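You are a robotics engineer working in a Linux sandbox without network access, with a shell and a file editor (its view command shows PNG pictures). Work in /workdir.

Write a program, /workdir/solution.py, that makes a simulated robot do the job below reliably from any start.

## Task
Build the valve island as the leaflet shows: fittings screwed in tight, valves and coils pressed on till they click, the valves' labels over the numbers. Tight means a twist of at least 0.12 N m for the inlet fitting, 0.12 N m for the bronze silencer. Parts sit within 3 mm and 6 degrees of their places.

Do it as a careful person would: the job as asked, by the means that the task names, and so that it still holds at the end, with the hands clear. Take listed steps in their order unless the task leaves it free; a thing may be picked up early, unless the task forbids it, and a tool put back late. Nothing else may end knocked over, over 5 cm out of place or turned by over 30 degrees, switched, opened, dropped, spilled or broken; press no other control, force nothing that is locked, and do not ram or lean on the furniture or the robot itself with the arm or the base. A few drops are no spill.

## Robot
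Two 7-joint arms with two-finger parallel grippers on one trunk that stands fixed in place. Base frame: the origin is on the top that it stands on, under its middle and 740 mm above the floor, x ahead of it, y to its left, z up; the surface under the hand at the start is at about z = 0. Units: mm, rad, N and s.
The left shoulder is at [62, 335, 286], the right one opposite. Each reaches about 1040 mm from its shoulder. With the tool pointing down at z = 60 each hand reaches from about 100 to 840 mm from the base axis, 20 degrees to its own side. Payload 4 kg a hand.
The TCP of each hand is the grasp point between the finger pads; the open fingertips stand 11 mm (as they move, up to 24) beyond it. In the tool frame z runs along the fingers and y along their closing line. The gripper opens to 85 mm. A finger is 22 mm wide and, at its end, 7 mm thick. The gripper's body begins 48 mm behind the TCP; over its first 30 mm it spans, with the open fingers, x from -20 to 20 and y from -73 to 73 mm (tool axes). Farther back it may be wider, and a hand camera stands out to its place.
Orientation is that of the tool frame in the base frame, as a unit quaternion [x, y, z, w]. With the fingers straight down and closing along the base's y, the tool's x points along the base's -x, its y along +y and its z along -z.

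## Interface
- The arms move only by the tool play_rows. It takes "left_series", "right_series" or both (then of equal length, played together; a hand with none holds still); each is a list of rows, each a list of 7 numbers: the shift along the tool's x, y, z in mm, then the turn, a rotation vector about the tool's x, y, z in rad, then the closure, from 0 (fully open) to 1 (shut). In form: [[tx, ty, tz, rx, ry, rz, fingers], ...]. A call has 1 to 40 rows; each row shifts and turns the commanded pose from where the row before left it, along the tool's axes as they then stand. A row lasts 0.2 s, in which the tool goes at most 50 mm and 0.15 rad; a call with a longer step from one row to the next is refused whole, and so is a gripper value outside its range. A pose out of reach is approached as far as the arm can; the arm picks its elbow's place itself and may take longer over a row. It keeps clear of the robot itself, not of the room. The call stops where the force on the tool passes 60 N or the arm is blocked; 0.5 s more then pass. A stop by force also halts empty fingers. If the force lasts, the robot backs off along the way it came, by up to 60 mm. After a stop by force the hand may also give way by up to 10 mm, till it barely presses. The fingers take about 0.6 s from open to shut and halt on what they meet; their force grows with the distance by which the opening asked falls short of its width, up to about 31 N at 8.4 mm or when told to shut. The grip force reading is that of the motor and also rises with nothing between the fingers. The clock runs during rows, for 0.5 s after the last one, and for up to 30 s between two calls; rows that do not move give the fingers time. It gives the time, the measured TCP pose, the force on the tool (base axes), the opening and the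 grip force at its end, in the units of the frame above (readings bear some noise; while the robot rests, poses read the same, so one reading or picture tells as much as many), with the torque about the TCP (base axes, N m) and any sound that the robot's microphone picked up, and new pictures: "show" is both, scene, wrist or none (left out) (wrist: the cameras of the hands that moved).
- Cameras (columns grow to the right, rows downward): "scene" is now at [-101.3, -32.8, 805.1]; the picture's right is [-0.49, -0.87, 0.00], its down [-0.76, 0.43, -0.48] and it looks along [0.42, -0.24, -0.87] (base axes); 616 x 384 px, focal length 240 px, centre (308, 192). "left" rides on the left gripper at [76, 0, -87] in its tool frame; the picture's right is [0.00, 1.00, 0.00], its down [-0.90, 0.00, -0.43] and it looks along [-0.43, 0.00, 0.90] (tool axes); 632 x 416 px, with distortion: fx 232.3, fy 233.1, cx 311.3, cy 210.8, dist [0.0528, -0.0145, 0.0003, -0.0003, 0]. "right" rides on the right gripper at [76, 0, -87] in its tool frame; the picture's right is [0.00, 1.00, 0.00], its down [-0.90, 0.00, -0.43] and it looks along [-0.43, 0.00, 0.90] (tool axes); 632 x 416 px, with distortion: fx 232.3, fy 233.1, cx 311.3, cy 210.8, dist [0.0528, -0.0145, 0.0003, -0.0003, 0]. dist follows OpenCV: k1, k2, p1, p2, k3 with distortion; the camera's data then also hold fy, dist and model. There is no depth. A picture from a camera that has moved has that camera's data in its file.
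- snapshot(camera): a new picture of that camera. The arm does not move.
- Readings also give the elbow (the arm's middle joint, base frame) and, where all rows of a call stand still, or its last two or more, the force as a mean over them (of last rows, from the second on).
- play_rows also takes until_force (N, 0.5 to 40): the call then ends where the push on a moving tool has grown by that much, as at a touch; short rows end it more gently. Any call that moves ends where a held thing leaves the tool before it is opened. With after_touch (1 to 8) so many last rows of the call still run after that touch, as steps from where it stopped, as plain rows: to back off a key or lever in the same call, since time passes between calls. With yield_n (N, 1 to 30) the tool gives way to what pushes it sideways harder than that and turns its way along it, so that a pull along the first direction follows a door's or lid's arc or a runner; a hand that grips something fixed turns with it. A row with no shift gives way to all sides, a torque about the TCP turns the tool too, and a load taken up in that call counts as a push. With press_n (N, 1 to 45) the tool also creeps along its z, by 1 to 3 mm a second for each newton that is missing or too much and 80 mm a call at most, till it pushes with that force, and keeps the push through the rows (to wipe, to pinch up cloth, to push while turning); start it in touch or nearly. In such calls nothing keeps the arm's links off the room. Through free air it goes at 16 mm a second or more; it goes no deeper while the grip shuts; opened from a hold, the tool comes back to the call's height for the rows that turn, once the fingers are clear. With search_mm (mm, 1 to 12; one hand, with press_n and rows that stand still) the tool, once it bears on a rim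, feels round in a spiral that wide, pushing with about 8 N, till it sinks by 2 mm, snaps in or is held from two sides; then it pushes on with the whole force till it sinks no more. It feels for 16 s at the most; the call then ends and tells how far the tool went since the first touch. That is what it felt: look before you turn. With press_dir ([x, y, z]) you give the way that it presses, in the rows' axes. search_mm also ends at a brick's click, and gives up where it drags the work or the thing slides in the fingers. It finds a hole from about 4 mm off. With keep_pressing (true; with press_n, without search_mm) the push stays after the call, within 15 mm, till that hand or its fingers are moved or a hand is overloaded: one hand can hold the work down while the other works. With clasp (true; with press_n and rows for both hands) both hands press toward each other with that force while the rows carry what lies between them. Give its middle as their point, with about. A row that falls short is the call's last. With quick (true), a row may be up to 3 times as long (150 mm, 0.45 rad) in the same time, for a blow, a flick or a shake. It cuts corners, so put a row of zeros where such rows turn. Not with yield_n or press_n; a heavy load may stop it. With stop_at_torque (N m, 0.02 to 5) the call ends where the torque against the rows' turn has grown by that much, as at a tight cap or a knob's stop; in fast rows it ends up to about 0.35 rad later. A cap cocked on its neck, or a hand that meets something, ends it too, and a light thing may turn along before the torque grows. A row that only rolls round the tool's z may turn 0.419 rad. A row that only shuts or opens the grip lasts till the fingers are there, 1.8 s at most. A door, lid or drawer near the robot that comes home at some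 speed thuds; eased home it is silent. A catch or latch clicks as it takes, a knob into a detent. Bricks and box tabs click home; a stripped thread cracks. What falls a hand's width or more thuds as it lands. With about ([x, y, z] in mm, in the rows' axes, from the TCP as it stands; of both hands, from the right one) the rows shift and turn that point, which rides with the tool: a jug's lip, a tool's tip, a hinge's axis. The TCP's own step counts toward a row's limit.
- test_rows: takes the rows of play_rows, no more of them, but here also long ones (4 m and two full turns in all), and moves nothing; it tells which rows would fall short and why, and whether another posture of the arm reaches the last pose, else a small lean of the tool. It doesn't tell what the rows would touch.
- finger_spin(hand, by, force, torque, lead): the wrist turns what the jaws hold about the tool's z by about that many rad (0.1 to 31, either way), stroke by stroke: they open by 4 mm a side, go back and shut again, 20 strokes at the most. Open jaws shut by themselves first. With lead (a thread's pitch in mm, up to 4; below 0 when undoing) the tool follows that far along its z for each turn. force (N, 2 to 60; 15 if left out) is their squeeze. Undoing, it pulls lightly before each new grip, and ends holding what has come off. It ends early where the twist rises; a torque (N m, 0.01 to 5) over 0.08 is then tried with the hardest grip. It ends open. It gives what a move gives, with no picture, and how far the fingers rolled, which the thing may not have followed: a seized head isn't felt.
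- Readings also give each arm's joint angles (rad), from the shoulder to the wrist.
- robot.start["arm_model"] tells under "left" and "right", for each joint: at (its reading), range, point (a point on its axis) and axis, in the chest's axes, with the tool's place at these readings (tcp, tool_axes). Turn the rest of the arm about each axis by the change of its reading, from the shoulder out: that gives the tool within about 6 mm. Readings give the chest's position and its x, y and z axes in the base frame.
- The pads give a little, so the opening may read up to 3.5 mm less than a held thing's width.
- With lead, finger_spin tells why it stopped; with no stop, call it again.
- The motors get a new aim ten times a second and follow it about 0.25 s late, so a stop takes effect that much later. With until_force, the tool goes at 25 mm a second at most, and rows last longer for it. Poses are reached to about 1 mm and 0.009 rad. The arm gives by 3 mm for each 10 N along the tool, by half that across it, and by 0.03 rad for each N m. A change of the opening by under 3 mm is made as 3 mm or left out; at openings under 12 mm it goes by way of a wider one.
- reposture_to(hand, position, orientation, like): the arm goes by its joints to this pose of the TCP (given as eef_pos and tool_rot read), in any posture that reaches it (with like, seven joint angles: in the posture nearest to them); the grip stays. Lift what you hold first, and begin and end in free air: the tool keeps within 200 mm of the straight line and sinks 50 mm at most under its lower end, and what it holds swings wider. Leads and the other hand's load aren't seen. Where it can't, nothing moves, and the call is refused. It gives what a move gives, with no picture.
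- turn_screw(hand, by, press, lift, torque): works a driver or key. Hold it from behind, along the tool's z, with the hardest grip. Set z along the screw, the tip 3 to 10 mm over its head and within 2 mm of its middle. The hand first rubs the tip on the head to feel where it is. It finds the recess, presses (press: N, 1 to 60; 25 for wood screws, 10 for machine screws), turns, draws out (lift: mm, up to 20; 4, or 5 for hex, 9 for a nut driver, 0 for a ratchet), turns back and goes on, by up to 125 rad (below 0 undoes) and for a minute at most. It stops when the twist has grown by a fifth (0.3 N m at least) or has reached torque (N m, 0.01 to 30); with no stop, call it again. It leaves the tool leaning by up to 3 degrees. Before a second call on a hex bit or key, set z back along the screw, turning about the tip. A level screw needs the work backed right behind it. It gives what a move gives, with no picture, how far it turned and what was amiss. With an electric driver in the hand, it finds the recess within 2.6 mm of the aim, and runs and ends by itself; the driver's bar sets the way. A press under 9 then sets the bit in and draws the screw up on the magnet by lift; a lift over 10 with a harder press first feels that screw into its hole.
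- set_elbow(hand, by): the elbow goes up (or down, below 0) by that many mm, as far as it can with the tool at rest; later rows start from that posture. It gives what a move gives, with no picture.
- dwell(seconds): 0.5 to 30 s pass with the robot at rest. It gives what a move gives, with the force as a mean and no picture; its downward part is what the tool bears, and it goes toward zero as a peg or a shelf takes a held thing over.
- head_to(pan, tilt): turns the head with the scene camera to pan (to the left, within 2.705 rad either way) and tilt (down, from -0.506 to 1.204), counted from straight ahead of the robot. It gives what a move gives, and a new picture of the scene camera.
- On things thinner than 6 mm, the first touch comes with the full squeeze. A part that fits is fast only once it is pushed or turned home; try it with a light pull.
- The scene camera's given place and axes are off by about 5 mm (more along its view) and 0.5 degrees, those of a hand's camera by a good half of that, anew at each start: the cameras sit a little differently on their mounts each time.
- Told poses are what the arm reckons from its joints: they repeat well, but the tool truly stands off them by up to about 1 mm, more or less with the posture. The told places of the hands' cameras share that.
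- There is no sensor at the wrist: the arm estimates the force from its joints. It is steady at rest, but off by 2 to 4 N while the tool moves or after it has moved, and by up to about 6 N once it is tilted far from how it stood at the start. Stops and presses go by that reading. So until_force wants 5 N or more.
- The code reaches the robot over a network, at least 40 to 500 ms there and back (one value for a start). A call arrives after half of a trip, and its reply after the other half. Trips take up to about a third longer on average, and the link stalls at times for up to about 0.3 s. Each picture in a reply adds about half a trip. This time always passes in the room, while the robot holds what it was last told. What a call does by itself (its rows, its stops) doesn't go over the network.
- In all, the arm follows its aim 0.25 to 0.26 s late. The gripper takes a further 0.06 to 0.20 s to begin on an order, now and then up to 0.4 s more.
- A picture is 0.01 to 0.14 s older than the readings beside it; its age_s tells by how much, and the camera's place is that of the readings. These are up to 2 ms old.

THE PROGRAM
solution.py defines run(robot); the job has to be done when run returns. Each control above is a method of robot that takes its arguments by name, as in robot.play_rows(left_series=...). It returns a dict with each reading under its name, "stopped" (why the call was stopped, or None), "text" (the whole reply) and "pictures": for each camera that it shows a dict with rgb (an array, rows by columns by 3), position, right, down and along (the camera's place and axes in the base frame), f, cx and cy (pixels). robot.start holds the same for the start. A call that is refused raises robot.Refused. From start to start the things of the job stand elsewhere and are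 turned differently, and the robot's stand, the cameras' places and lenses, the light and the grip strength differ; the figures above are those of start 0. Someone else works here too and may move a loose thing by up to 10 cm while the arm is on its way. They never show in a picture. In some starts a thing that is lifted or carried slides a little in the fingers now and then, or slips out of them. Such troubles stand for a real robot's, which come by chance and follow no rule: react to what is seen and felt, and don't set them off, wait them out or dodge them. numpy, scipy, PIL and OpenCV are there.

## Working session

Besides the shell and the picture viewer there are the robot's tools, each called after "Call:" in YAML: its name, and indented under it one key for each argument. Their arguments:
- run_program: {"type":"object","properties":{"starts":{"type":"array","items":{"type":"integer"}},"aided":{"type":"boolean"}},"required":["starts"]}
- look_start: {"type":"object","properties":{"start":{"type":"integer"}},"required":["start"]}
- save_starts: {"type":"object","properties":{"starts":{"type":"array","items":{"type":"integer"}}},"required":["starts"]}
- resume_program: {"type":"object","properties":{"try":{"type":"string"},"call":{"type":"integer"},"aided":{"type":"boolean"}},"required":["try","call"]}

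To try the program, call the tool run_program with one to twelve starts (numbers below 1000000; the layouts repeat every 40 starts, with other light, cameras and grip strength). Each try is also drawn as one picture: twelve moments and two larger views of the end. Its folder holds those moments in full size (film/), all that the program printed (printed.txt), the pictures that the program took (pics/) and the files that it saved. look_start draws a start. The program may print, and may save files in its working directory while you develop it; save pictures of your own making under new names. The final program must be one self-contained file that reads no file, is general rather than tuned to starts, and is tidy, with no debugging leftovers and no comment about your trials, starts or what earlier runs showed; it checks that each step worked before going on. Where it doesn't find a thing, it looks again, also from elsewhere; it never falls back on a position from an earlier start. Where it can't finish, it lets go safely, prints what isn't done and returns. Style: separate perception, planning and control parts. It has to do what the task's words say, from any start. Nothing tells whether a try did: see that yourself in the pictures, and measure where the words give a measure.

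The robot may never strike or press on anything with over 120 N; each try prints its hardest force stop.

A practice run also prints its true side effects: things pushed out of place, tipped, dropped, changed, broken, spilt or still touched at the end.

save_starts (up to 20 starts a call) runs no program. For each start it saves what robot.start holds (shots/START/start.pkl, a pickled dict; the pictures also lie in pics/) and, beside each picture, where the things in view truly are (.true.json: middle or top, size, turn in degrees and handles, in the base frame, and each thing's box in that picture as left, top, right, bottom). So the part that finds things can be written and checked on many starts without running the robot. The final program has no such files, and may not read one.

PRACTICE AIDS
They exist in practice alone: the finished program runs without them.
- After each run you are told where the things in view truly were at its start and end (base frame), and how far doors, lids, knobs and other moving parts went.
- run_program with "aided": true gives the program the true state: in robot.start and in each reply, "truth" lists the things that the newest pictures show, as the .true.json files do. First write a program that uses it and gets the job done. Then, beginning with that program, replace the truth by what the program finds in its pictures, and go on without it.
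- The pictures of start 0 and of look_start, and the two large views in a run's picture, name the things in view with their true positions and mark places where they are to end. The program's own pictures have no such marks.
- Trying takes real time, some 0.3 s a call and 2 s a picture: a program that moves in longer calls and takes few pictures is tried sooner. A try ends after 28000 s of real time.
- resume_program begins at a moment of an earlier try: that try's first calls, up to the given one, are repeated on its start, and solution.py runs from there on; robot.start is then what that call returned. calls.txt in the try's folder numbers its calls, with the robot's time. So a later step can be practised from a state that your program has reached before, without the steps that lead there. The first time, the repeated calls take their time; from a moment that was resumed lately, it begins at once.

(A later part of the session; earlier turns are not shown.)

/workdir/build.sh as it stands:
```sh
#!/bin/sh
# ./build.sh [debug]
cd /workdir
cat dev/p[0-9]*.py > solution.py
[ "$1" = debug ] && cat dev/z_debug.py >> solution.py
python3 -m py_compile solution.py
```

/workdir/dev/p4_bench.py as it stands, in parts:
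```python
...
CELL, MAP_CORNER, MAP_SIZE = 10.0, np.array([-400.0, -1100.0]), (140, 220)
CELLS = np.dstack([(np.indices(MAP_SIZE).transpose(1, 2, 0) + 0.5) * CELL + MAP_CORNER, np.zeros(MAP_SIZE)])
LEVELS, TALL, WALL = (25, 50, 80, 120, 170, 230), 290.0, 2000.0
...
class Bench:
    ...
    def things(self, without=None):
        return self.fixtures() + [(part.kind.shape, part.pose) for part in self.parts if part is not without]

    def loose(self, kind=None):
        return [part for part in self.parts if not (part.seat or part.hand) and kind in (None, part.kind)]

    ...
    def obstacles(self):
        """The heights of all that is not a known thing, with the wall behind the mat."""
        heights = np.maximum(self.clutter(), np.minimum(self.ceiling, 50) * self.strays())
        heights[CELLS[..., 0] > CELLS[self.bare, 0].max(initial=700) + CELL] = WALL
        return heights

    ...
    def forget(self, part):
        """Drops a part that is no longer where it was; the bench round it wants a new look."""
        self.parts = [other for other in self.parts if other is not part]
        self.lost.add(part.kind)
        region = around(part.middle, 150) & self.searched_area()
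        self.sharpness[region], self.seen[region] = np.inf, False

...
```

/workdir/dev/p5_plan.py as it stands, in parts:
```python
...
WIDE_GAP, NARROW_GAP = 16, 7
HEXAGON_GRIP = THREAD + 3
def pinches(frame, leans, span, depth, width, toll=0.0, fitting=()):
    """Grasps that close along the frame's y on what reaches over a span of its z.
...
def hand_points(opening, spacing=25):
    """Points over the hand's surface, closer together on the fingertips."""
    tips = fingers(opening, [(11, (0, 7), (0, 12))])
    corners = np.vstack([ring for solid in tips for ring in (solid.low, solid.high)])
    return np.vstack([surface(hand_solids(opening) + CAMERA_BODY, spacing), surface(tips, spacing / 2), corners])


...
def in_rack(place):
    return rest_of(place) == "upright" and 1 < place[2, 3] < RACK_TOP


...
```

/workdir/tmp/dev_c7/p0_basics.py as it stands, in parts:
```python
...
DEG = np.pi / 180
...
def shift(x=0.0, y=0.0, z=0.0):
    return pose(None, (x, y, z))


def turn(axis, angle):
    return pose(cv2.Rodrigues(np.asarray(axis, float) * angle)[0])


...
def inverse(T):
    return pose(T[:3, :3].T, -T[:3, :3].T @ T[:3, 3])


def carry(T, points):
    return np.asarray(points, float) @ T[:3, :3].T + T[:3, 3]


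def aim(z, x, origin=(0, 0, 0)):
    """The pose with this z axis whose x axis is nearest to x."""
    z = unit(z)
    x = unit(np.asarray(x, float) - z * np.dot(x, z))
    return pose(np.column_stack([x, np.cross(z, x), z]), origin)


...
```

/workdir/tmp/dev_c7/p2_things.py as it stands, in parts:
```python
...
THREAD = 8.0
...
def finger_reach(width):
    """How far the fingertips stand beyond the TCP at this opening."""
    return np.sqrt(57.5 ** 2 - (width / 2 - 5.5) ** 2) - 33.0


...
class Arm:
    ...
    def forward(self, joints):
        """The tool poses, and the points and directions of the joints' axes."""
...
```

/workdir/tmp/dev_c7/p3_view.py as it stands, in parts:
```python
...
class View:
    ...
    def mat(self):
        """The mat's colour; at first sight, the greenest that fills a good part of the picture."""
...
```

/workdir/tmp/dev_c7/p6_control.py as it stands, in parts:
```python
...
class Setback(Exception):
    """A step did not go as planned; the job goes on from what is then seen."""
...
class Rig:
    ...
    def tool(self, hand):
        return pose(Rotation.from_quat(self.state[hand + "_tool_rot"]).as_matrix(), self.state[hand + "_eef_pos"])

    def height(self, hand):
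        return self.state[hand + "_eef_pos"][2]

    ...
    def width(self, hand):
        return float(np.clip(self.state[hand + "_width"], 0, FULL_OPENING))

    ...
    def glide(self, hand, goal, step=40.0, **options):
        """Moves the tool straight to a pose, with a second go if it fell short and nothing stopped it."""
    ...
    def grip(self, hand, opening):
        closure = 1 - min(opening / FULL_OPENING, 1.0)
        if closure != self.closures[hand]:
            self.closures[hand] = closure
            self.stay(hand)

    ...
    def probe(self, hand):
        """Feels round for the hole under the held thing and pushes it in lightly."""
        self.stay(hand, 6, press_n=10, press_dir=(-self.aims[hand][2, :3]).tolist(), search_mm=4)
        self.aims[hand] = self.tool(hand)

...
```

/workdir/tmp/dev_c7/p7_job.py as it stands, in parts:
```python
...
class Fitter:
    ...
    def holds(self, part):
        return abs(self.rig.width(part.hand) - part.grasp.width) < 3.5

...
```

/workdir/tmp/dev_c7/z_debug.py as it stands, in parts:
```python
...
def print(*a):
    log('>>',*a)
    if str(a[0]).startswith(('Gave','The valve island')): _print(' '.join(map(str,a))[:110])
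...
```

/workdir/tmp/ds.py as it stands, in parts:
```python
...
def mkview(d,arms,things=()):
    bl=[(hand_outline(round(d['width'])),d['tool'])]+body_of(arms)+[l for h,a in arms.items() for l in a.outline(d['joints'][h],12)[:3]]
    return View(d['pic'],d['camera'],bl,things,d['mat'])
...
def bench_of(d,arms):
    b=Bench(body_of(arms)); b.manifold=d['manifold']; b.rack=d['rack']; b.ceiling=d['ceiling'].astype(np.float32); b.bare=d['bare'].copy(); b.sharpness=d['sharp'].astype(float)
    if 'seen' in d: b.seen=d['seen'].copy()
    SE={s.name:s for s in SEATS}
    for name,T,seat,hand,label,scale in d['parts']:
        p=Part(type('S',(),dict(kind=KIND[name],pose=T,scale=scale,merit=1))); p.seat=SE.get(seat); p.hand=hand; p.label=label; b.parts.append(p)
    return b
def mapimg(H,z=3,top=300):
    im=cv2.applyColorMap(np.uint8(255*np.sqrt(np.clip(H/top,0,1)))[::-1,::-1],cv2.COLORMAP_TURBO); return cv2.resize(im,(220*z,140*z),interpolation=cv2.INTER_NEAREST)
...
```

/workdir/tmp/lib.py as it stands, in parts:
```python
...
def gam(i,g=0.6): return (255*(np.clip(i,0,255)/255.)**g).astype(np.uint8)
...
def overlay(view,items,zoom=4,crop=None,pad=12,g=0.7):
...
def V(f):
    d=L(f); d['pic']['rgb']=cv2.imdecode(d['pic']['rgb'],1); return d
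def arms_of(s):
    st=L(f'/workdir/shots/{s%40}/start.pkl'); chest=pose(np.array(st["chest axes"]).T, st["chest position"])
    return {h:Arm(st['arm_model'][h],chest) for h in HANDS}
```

```bash
cd /workdir && export OMP_NUM_THREADS=1 && cat > tmp/d2.py <<'E'
import sys; sys.path.insert(0,'/workdir/tmp')
from ds import *
ims=[]
for s,n in ((87,83),(87,89),(95,32),(95,38),(107,35),(107,41)):
    d=V(f'runs/026_start{s}/v{n:04d}.pkl'); arms=arms_of(s); b=bench_of(d,arms); v=mkview(d,arms,b.things())
    ims.append(overlay(v,[(p.kind.shape,p.pose) for p in b.loose() if p.kind.family=='fitting'],zoom=1,crop=(0,0,632,416)))
    print(s,n,[(t['name'],t['centre']) for t in d['truth'] if 'silen' in t['name'] or 'inlet' in t['name']])
cv2.imwrite('tmp/a.png',np.vstack([np.hstack(ims[k:k+2]) for k in (0,2,4)]))
E
python tmp/d2.py; grep -h "in hand" runs/02[16]*/log.txt | awk '{gsub(/[\[\]]/,""); x=$3;y=$4;z=$5; r=sqrt(x*x+y*y+z*z); if (r>2.5) print}' | head -50
```

```text
87 83 [('inlet fitting', [265.0, -287.0, 40.0]), ('bronze silencer', [393.0, -497.0, 11.0]), ('bronze silencer', [197.0, -596.0, 11.0])]
87 89 [('inlet fitting', [265.0, -287.0, 40.0]), ('bronze silencer', [437.0, -545.0, 11.0]), ('bronze silencer', [197.0, -596.0, 11.0])]
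95 32 [('inlet fitting', [347.0, 78.0, 12.0]), ('bronze silencer', [106.0, -208.0, 11.0])]
95 38 [('inlet fitting', [351.0, 60.0, 12.0]), ('bronze silencer', [106.0, -208.0, 11.0])]
107 35 [('inlet fitting', [259.0, -293.0, 12.0])]
107 41 [('inlet fitting', [255.0, -289.0, 12.0])]
    in hand -0.3  0.   4.7  0.  11.8  0.  paint 0.87 edge 0.40 share 1.00
    in hand -0.9  0.  -4.3  -0.  -12.3   0.  paint 0.80 edge 0.23 share 0.76
    in hand  1.5 -0.   4.  -0.   8.2 -0.  paint 0.76 edge 0.29 share 0.86
    in hand 1.3 0.  4.9 0. 0. 0. paint 0.86 edge 0.30 share 0.79
    in hand 1.9 0.  4.3   0.  -10.3   0.  paint 0.87 edge 0.23 share 0.83
    in hand -2.4  0.  -1.8 -0.   5.6  0.  paint 0.89 edge 0.72 share 0.62
    in hand 2.1 0.  4.6   0.  -10.9   0.  paint 0.90 edge 0.30 share 0.83
    in hand -1.1  0.   2.6 0.  7.3 0.  paint 0.60 edge 0.38 share 0.51
    in hand  1.4 -0.2  5.2 tip 0 paint 0.66 edge 0.35 share 1.00
    in hand 1.5 0.  5.3 tip -0 paint 0.85 edge 0.80 share 1.00
    in hand  0.9  0.2 -2.4 tip 0 paint 0.91 edge 0.60 share 0.67
    in hand 1.6 0.  5.4 tip -0 paint 0.93 edge 0.76 share 1.00
    in hand -0.9  0.1  3.  tip 0 paint 0.88 edge 0.45 share 1.00
    in hand  2.  -0.1 -2.1 tip 0 paint 0.84 edge 0.47 share 1.00
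    in hand -0.4 -0.1  5.1 tip -0 paint 0.65 edge 0.63 share 1.00
    in hand 1.  0.1 3.5 tip 0 paint 0.88 edge 0.66 share 1.00
```

View /workdir/tmp/a.png

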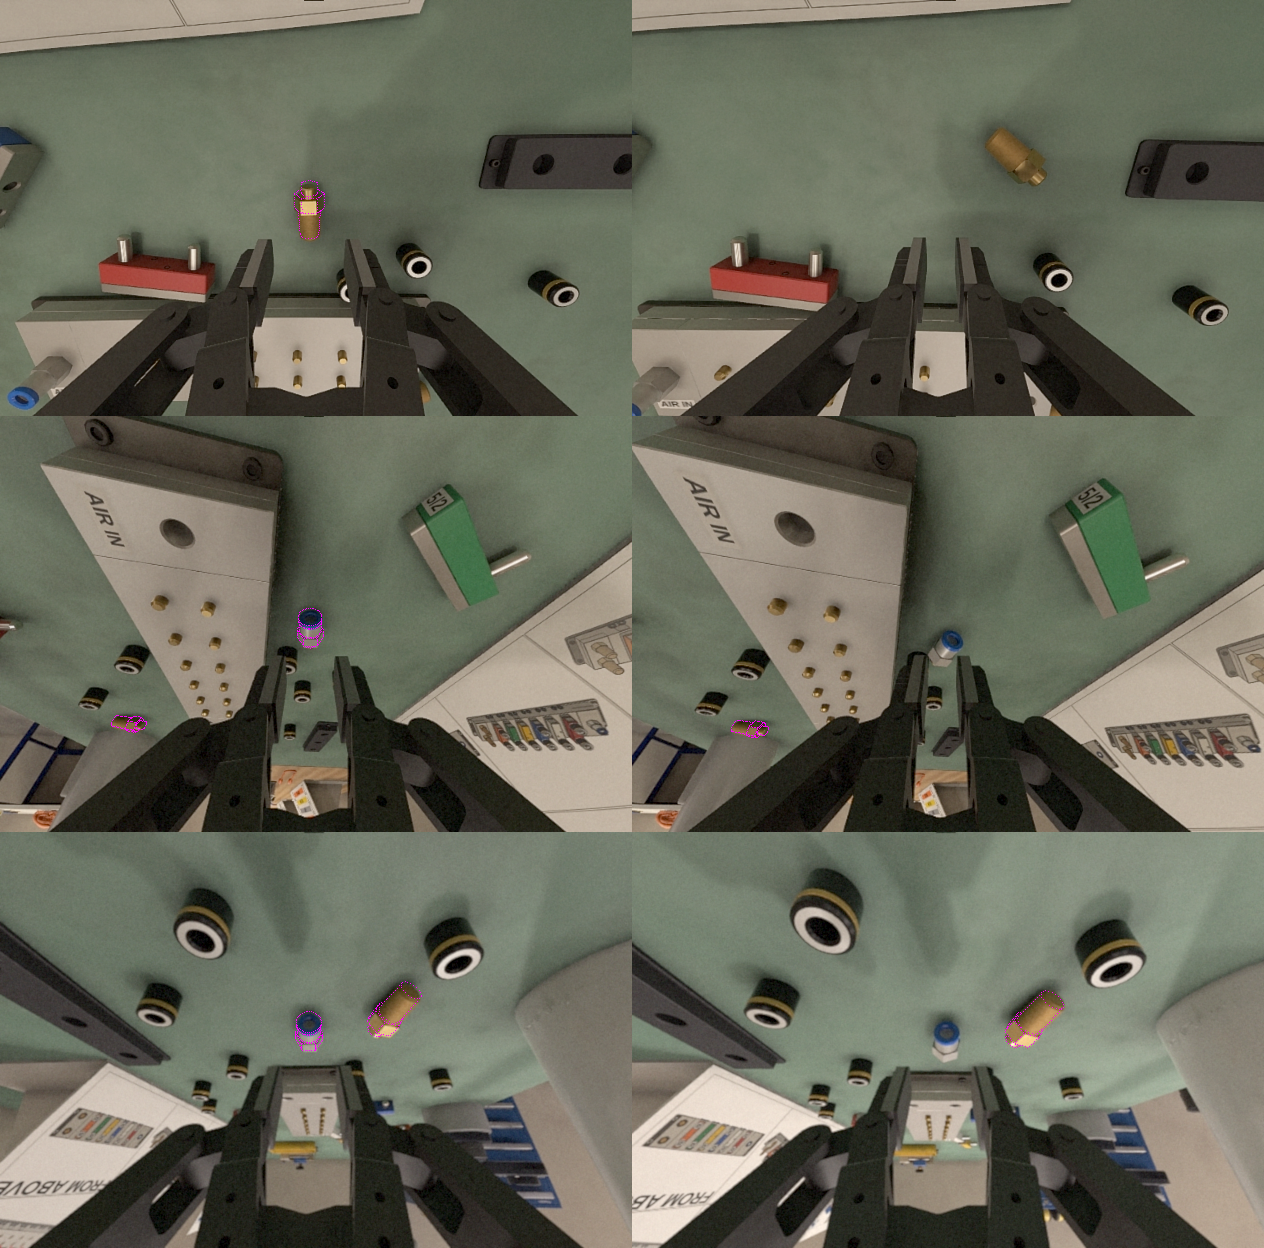

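```bash
cd /workdir && export OMP_NUM_THREADS=1 && cat > tmp/d3.py <<'E'
import sys; sys.path.insert(0,'/workdir/tmp')
from ds import *
d=V('runs/026_start107/v0096.pkl'); arms=arms_of(107); b=bench_of(d,arms); v=mkview(d,arms,b.things())
print('wall at',CELLS[b.bare,0].max()+CELL, d['tool'], d['joints'])
p=carry(d['tool'],hand_points(30)); print(p[p[:,0].argmax()])
print(arms['left'].forward(d['joints']['left'])[1])
sc=cv2.imread('shots/27/pics/000_scene.png')
im=np.zeros((840,1300,3),np.uint8); im[:416,:632]=gam(v.rgb[...,::-1]); im[:384,640:640+616]=sc; im[420:840,:660]=mapimg(b.obstacles())
cv2.imwrite('tmp/a.png',im)
E
python tmp/d3.py; sed -n 108,116p runs/026_start107/calls.txt | cut -c1-300; grep -n "^ *9[345]" runs/026_start107/calls.txt | cut -c1-400
```

```text
wall at 815.0 [[ -0.27   0.06   0.96 773.7 ]
 [ -0.19   0.97  -0.11 226.7 ]
 [ -0.94  -0.22  -0.25 533.7 ]
 [  0.     0.     0.     1.  ]] {'left': array([ 0.33,  0.28,  0.23,  1.54,  1.75, -0.03,  1.11]), 'right': array([-1.98,  0.04,  0.21,  1.65, -0.01,  1.46, -2.  ])}
[801.22 247.83 534.28]
[[[ 59.97 329.82 157.5 ]
  [ 61.71 334.9  285.8 ]
  [118.96 321.9  487.97]
  [173.45 296.52 689.66]
  [373.94 271.35 638.23]
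  [476.13 261.82 612.14]
  [637.06 242.5  569.88]]]
108 273.6 s play_rows
109 276.8 s reposture_to
110 279.2 s reposture_to
111 279.5 s snapshot
112 283.6 s play_rows
113 285.0 s play_rows
114 286.7 s play_rows
115 288.0 s play_rows
116 289.2 s play_rows
93:93 236.8 s play_rows
94:94 240.8 s reposture_to
95:95 242.4 s reposture_to
930:930 2253.4 s play_rows
931:931 2254.6 s play_rows
932:932 2256.2 s play_rows
933:933 2256.4 s snapshot
934:934 2257.2 s snapshot
935:935 2259.1 s play_rows
936:936 2260.4 s play_rows
937:937 2263.4 s reposture_to
938:938 2263.7 s snapshot
939:939 2265.4 s play_rows
940:940 2268.6 s play_rows
941:941 2269.9 s play_rows
942:942 2271.5 s play_rows
943:943 2274.4 s reposture_to
944:944 2275.6 s play_rows
945:945 2275.9 s snapshot
946:946 2278.0 s play_rows
947:947 2279.2 s play_rows
948:948 2282.1 s play_rows
949:949 2284.0 s play_rows
950:950 2286.0 s play_rows
951:951 2287.2 s play_rows
952:952 2288.6 s play_rows
953:953 2288.9 s snapshot
954:954 2289.6 s snapshot
955:955 2291.4 s play_rows
956:956 2293.1 s play_rows
957:957 2298.3 s reposture_to
958:958 2303.3 s reposture_to
959:959 2306.7 s reposture_to
```

View /workdir/tmp/a.png

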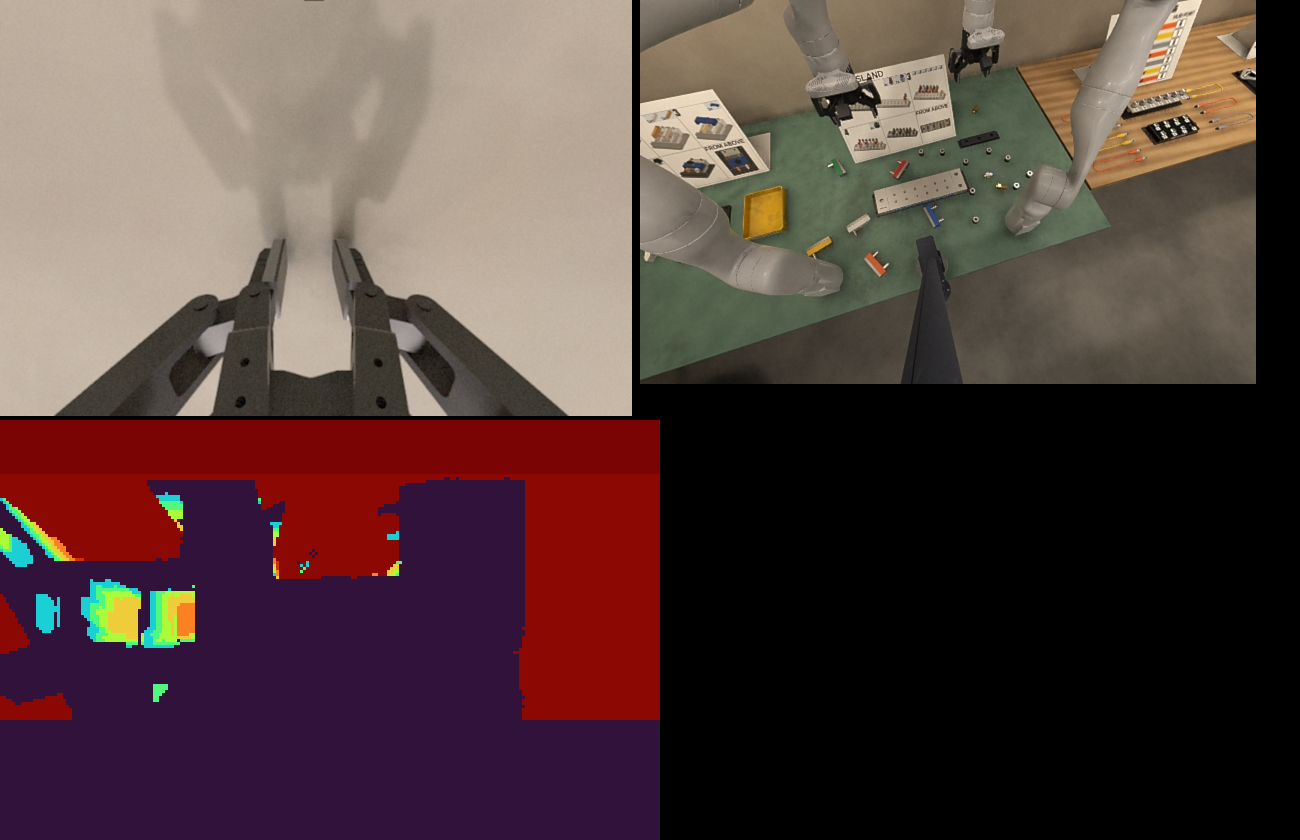

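```bash
cd /workdir && export OMP_NUM_THREADS=1 && python - <<'E'
import sys; sys.path.insert(0,'tmp'); from sub import sub
sub('p4','''        """The heights of all that is not a known thing, with the wall behind the mat."""''','''        """The heights of all that is not a known thing, with a wall well short of the mat's far edge."""''')
sub('p4','''CELLS[self.bare, 0].max(initial=700) + CELL] = WALL''','''CELLS[self.bare, 0].max(initial=700) - 70] = WALL''')
sub('p5','''def regrasped(part, tool):''','''def narrowed(part, width):
    """A held part's grasp once the fingers have closed further, as from a fitting's hexagon on to its head."""
    along = (9 if width > 14 else -9) * (part.kind.family == "fitting")
    return part.grasp._replace(tool=shift(z=along) @ part.grasp.tool, width=round(width))


def regrasped(part, tool):''')
sub('p5','''HEXAGON_GRIP = THREAD + 3''','''HEXAGON_GRIP, HEXAGON_WIDTH = THREAD + 3, 23''')
sub('p5','''              for grasp in pinches(turn(Z, roll * DEG), [lean], (HEXAGON_GRIP - lean / 15, None), 11, 23, fitting=(0,))]
    grasps += pinches(np.eye(4), (35, 45, 55, 65, 90, 125, 145), (THREAD + 1.5, 30), 9, 23)''',
'''              for grasp in pinches(turn(Z, roll * DEG), [lean], (HEXAGON_GRIP - lean / 15, None), 11, HEXAGON_WIDTH,
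                                   fitting=[0])]
    grasps += pinches(np.eye(4), (35, 45, 55, 65, 90, 125, 145), (THREAD + 1.5, 30), 9, HEXAGON_WIDTH)''')
sub('p6','''    def clicked(self):''','''    def holds(self, hand):
        return self.width(hand) > 4 and self.closures[hand] == 1

    def clicked(self):''')
sub('p7','''    def holds(self, part):
        return abs(self.rig.width(part.hand) - part.grasp.width) < 3.5

    def check_hold(self, part):
        if not self.holds(part):
            raise Setback(f"the {part.kind.name} is not between the fingers")
''','''    def check_hold(self, part):
        if not self.rig.holds(part.hand):
            raise Setback(f"the {part.kind.name} has left the fingers")
        if self.rig.width(part.hand) < part.grasp.width - PAD_GIVE:
            part.grasp = narrowed(part, self.rig.width(part.hand))
''')
sub('p7','''        rig.grip(hand, 0)
        offset = carry(inverse(tool), rig.tool(hand)[:3, 3]) * (1, 0, 1)
        part.hand, part.grasp = hand, grasp._replace(tool=grasp.tool @ shift(*offset))
        self.check_hold(part)
''','''        rig.grip(hand, 0)
        if abs(rig.width(hand) - grasp.width) > PAD_GIVE:
            bench.forget(part)
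            raise Setback(f"the fingers missed the {part.kind.name}")
        offset = carry(inverse(tool), rig.tool(hand)[:3, 3]) * (1, 0, 1)
        part.hand, part.grasp = hand, grasp._replace(tool=grasp.tool @ shift(*offset))
''')
sub('p7','''        self.check_hold(part)
        slips_in = entry and part.kind.family != "valve"
        if slips_in and rig.height(hand) - tool[2, 3] > (2 if in_rack(place) else entry - 2.5):
            rig.probe(hand)
        if rig.height(hand) - tool[2, 3] > entry + (-1.5 if slips_in else 9):''','''        self.check_hold(part)
        slips_in, home = entry and part.kind.family != "valve", (place @ part.grasp.tool)[2, 3]
        if slips_in and rig.height(hand) - home > (2 if in_rack(place) else entry - 2.5):
            rig.probe(hand)
        if rig.height(hand) - home > entry + (-1.5 if slips_in else 9):''')
sub('p7','''        rig.grip(hand, part.grasp.width + NARROW_GAP)
        rig.glide(hand, aim(-axis, tool[:3, 0], foot + axis * (HEXAGON_GRIP + finger_reach(part.grasp.width))), 4)''',
'''        rig.grip(hand, HEXAGON_WIDTH + NARROW_GAP)
        rig.glide(hand, aim(-axis, tool[:3, 0], foot + axis * (HEXAGON_GRIP + finger_reach(HEXAGON_WIDTH))), 4)''')
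sub('p7','''        if part and self.holds(part):''','''        if part and rig.holds(hand):''')
sub('p7','''ATTEMPTS = 24''','''PAD_GIVE = 3.5
ATTEMPTS = 24''')
E
sed -n 150,200p dev/p7*.py | head -5; cat dev/p0*.py | head -120
```

```text
            self.search_near(kind)
            for area, far in ((bench.strays, 200), (bench.searched_area, 300), (bench.searched_area, 200)):
                self.scan(area, far, lambda: bench.loose(kind))
            if bench.loose(kind):
                return
"""Builds the valve island: fittings screwed in, valves and coils pressed on.

The parts of this file, in order: geometry, shapes, perception, planning, control, the job.
Units are mm, rad and N. A pose is a 4 x 4 matrix that maps a thing's frame into the base frame.
"""
from collections import Counter, namedtuple
from contextlib import suppress
from copy import copy
from functools import cached_property, lru_cache
from itertools import islice, product

import cv2
import numpy as np
from scipy.ndimage import gaussian_filter
from scipy.sparse.csgraph import dijkstra
from scipy.spatial.transform import Rotation

# ======================================================================================
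# Geometry
# ======================================================================================

X, Y, Z = np.eye(3)
DEG = np.pi / 180


def unit(v):
    v = np.asarray(v, float)
    return v / np.maximum(np.linalg.norm(v, axis=-1, keepdims=True), 1e-12)


def pose(axes=None, origin=(0, 0, 0)):
    T = np.eye(4)
    if axes is not None:
        T[:3, :3] = axes
    T[:3, 3] = origin
    return T


def shift(x=0.0, y=0.0, z=0.0):
    return pose(None, (x, y, z))


def turn(axis, angle):
    return pose(cv2.Rodrigues(np.asarray(axis, float) * angle)[0])


def twist(motion):
    """The pose for a shift (first three numbers) and a rotation vector (last three)."""
    motion = np.asarray(motion, float)
    return pose(cv2.Rodrigues(motion[3:].copy())[0], motion[:3])


def inverse(T):
    return pose(T[:3, :3].T, -T[:3, :3].T @ T[:3, 3])


def carry(T, points):
    return np.asarray(points, float) @ T[:3, :3].T + T[:3, 3]


def aim(z, x, origin=(0, 0, 0)):
    """The pose with this z axis whose x axis is nearest to x."""
    z = unit(z)
    x = unit(np.asarray(x, float) - z * np.dot(x, z))
    return pose(np.column_stack([x, np.cross(z, x), z]), origin)


def heading(angle):
    return np.array([np.cos(angle), np.sin(angle), 0.0])


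def bearing(v):
    return float(np.arctan2(v[1], v[0]))


def rotation_between(A, B):
    """The rotation vector, in A's axes, that turns pose A into pose B."""
    return Rotation.from_matrix(A[:3, :3].T @ B[:3, :3]).as_rotvec()


def angle_between(A, B):
    return float(np.linalg.norm(rotation_between(A, B)))


def distance(A, B):
    return float(np.linalg.norm(A[:3, 3] - B[:3, 3]))


def blend(A, B, share):
    """The pose that share of the way from A to B."""
    T = A @ turn(rotation_between(A, B), share)
    T[:3, 3] = A[:3, 3] + share * (B[:3, 3] - A[:3, 3])
    return T


def raised(T, height):
    return shift(z=height) @ T


def ground(centre, reach, spacing, z=0.0):
    """A square grid of points on a level."""
    steps = np.arange(-reach, reach + spacing / 2, spacing)
    return np.stack(np.meshgrid(centre[0] + steps, centre[1] + steps, z, indexing="ij"), -1)[:, :, 0]


def lattice(*spans):
    """All the rows of values from minus to plus each span's reach, in that span's steps."""
    return np.array(list(product(*(np.arange(-reach, reach + step / 2, step) for reach, step in spans))))


def wrap(angle):
    return (angle + np.pi) % (2 * np.pi) - np.pi
```

```bash
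cd /workdir && ./build.sh debug && python -c "import solution" ; rm -f log.txt; df -h . | tail -1; du -sh runs
```

```text
/dev/vda        252G  4.5G   77G   6% /
3.0G	runs
```

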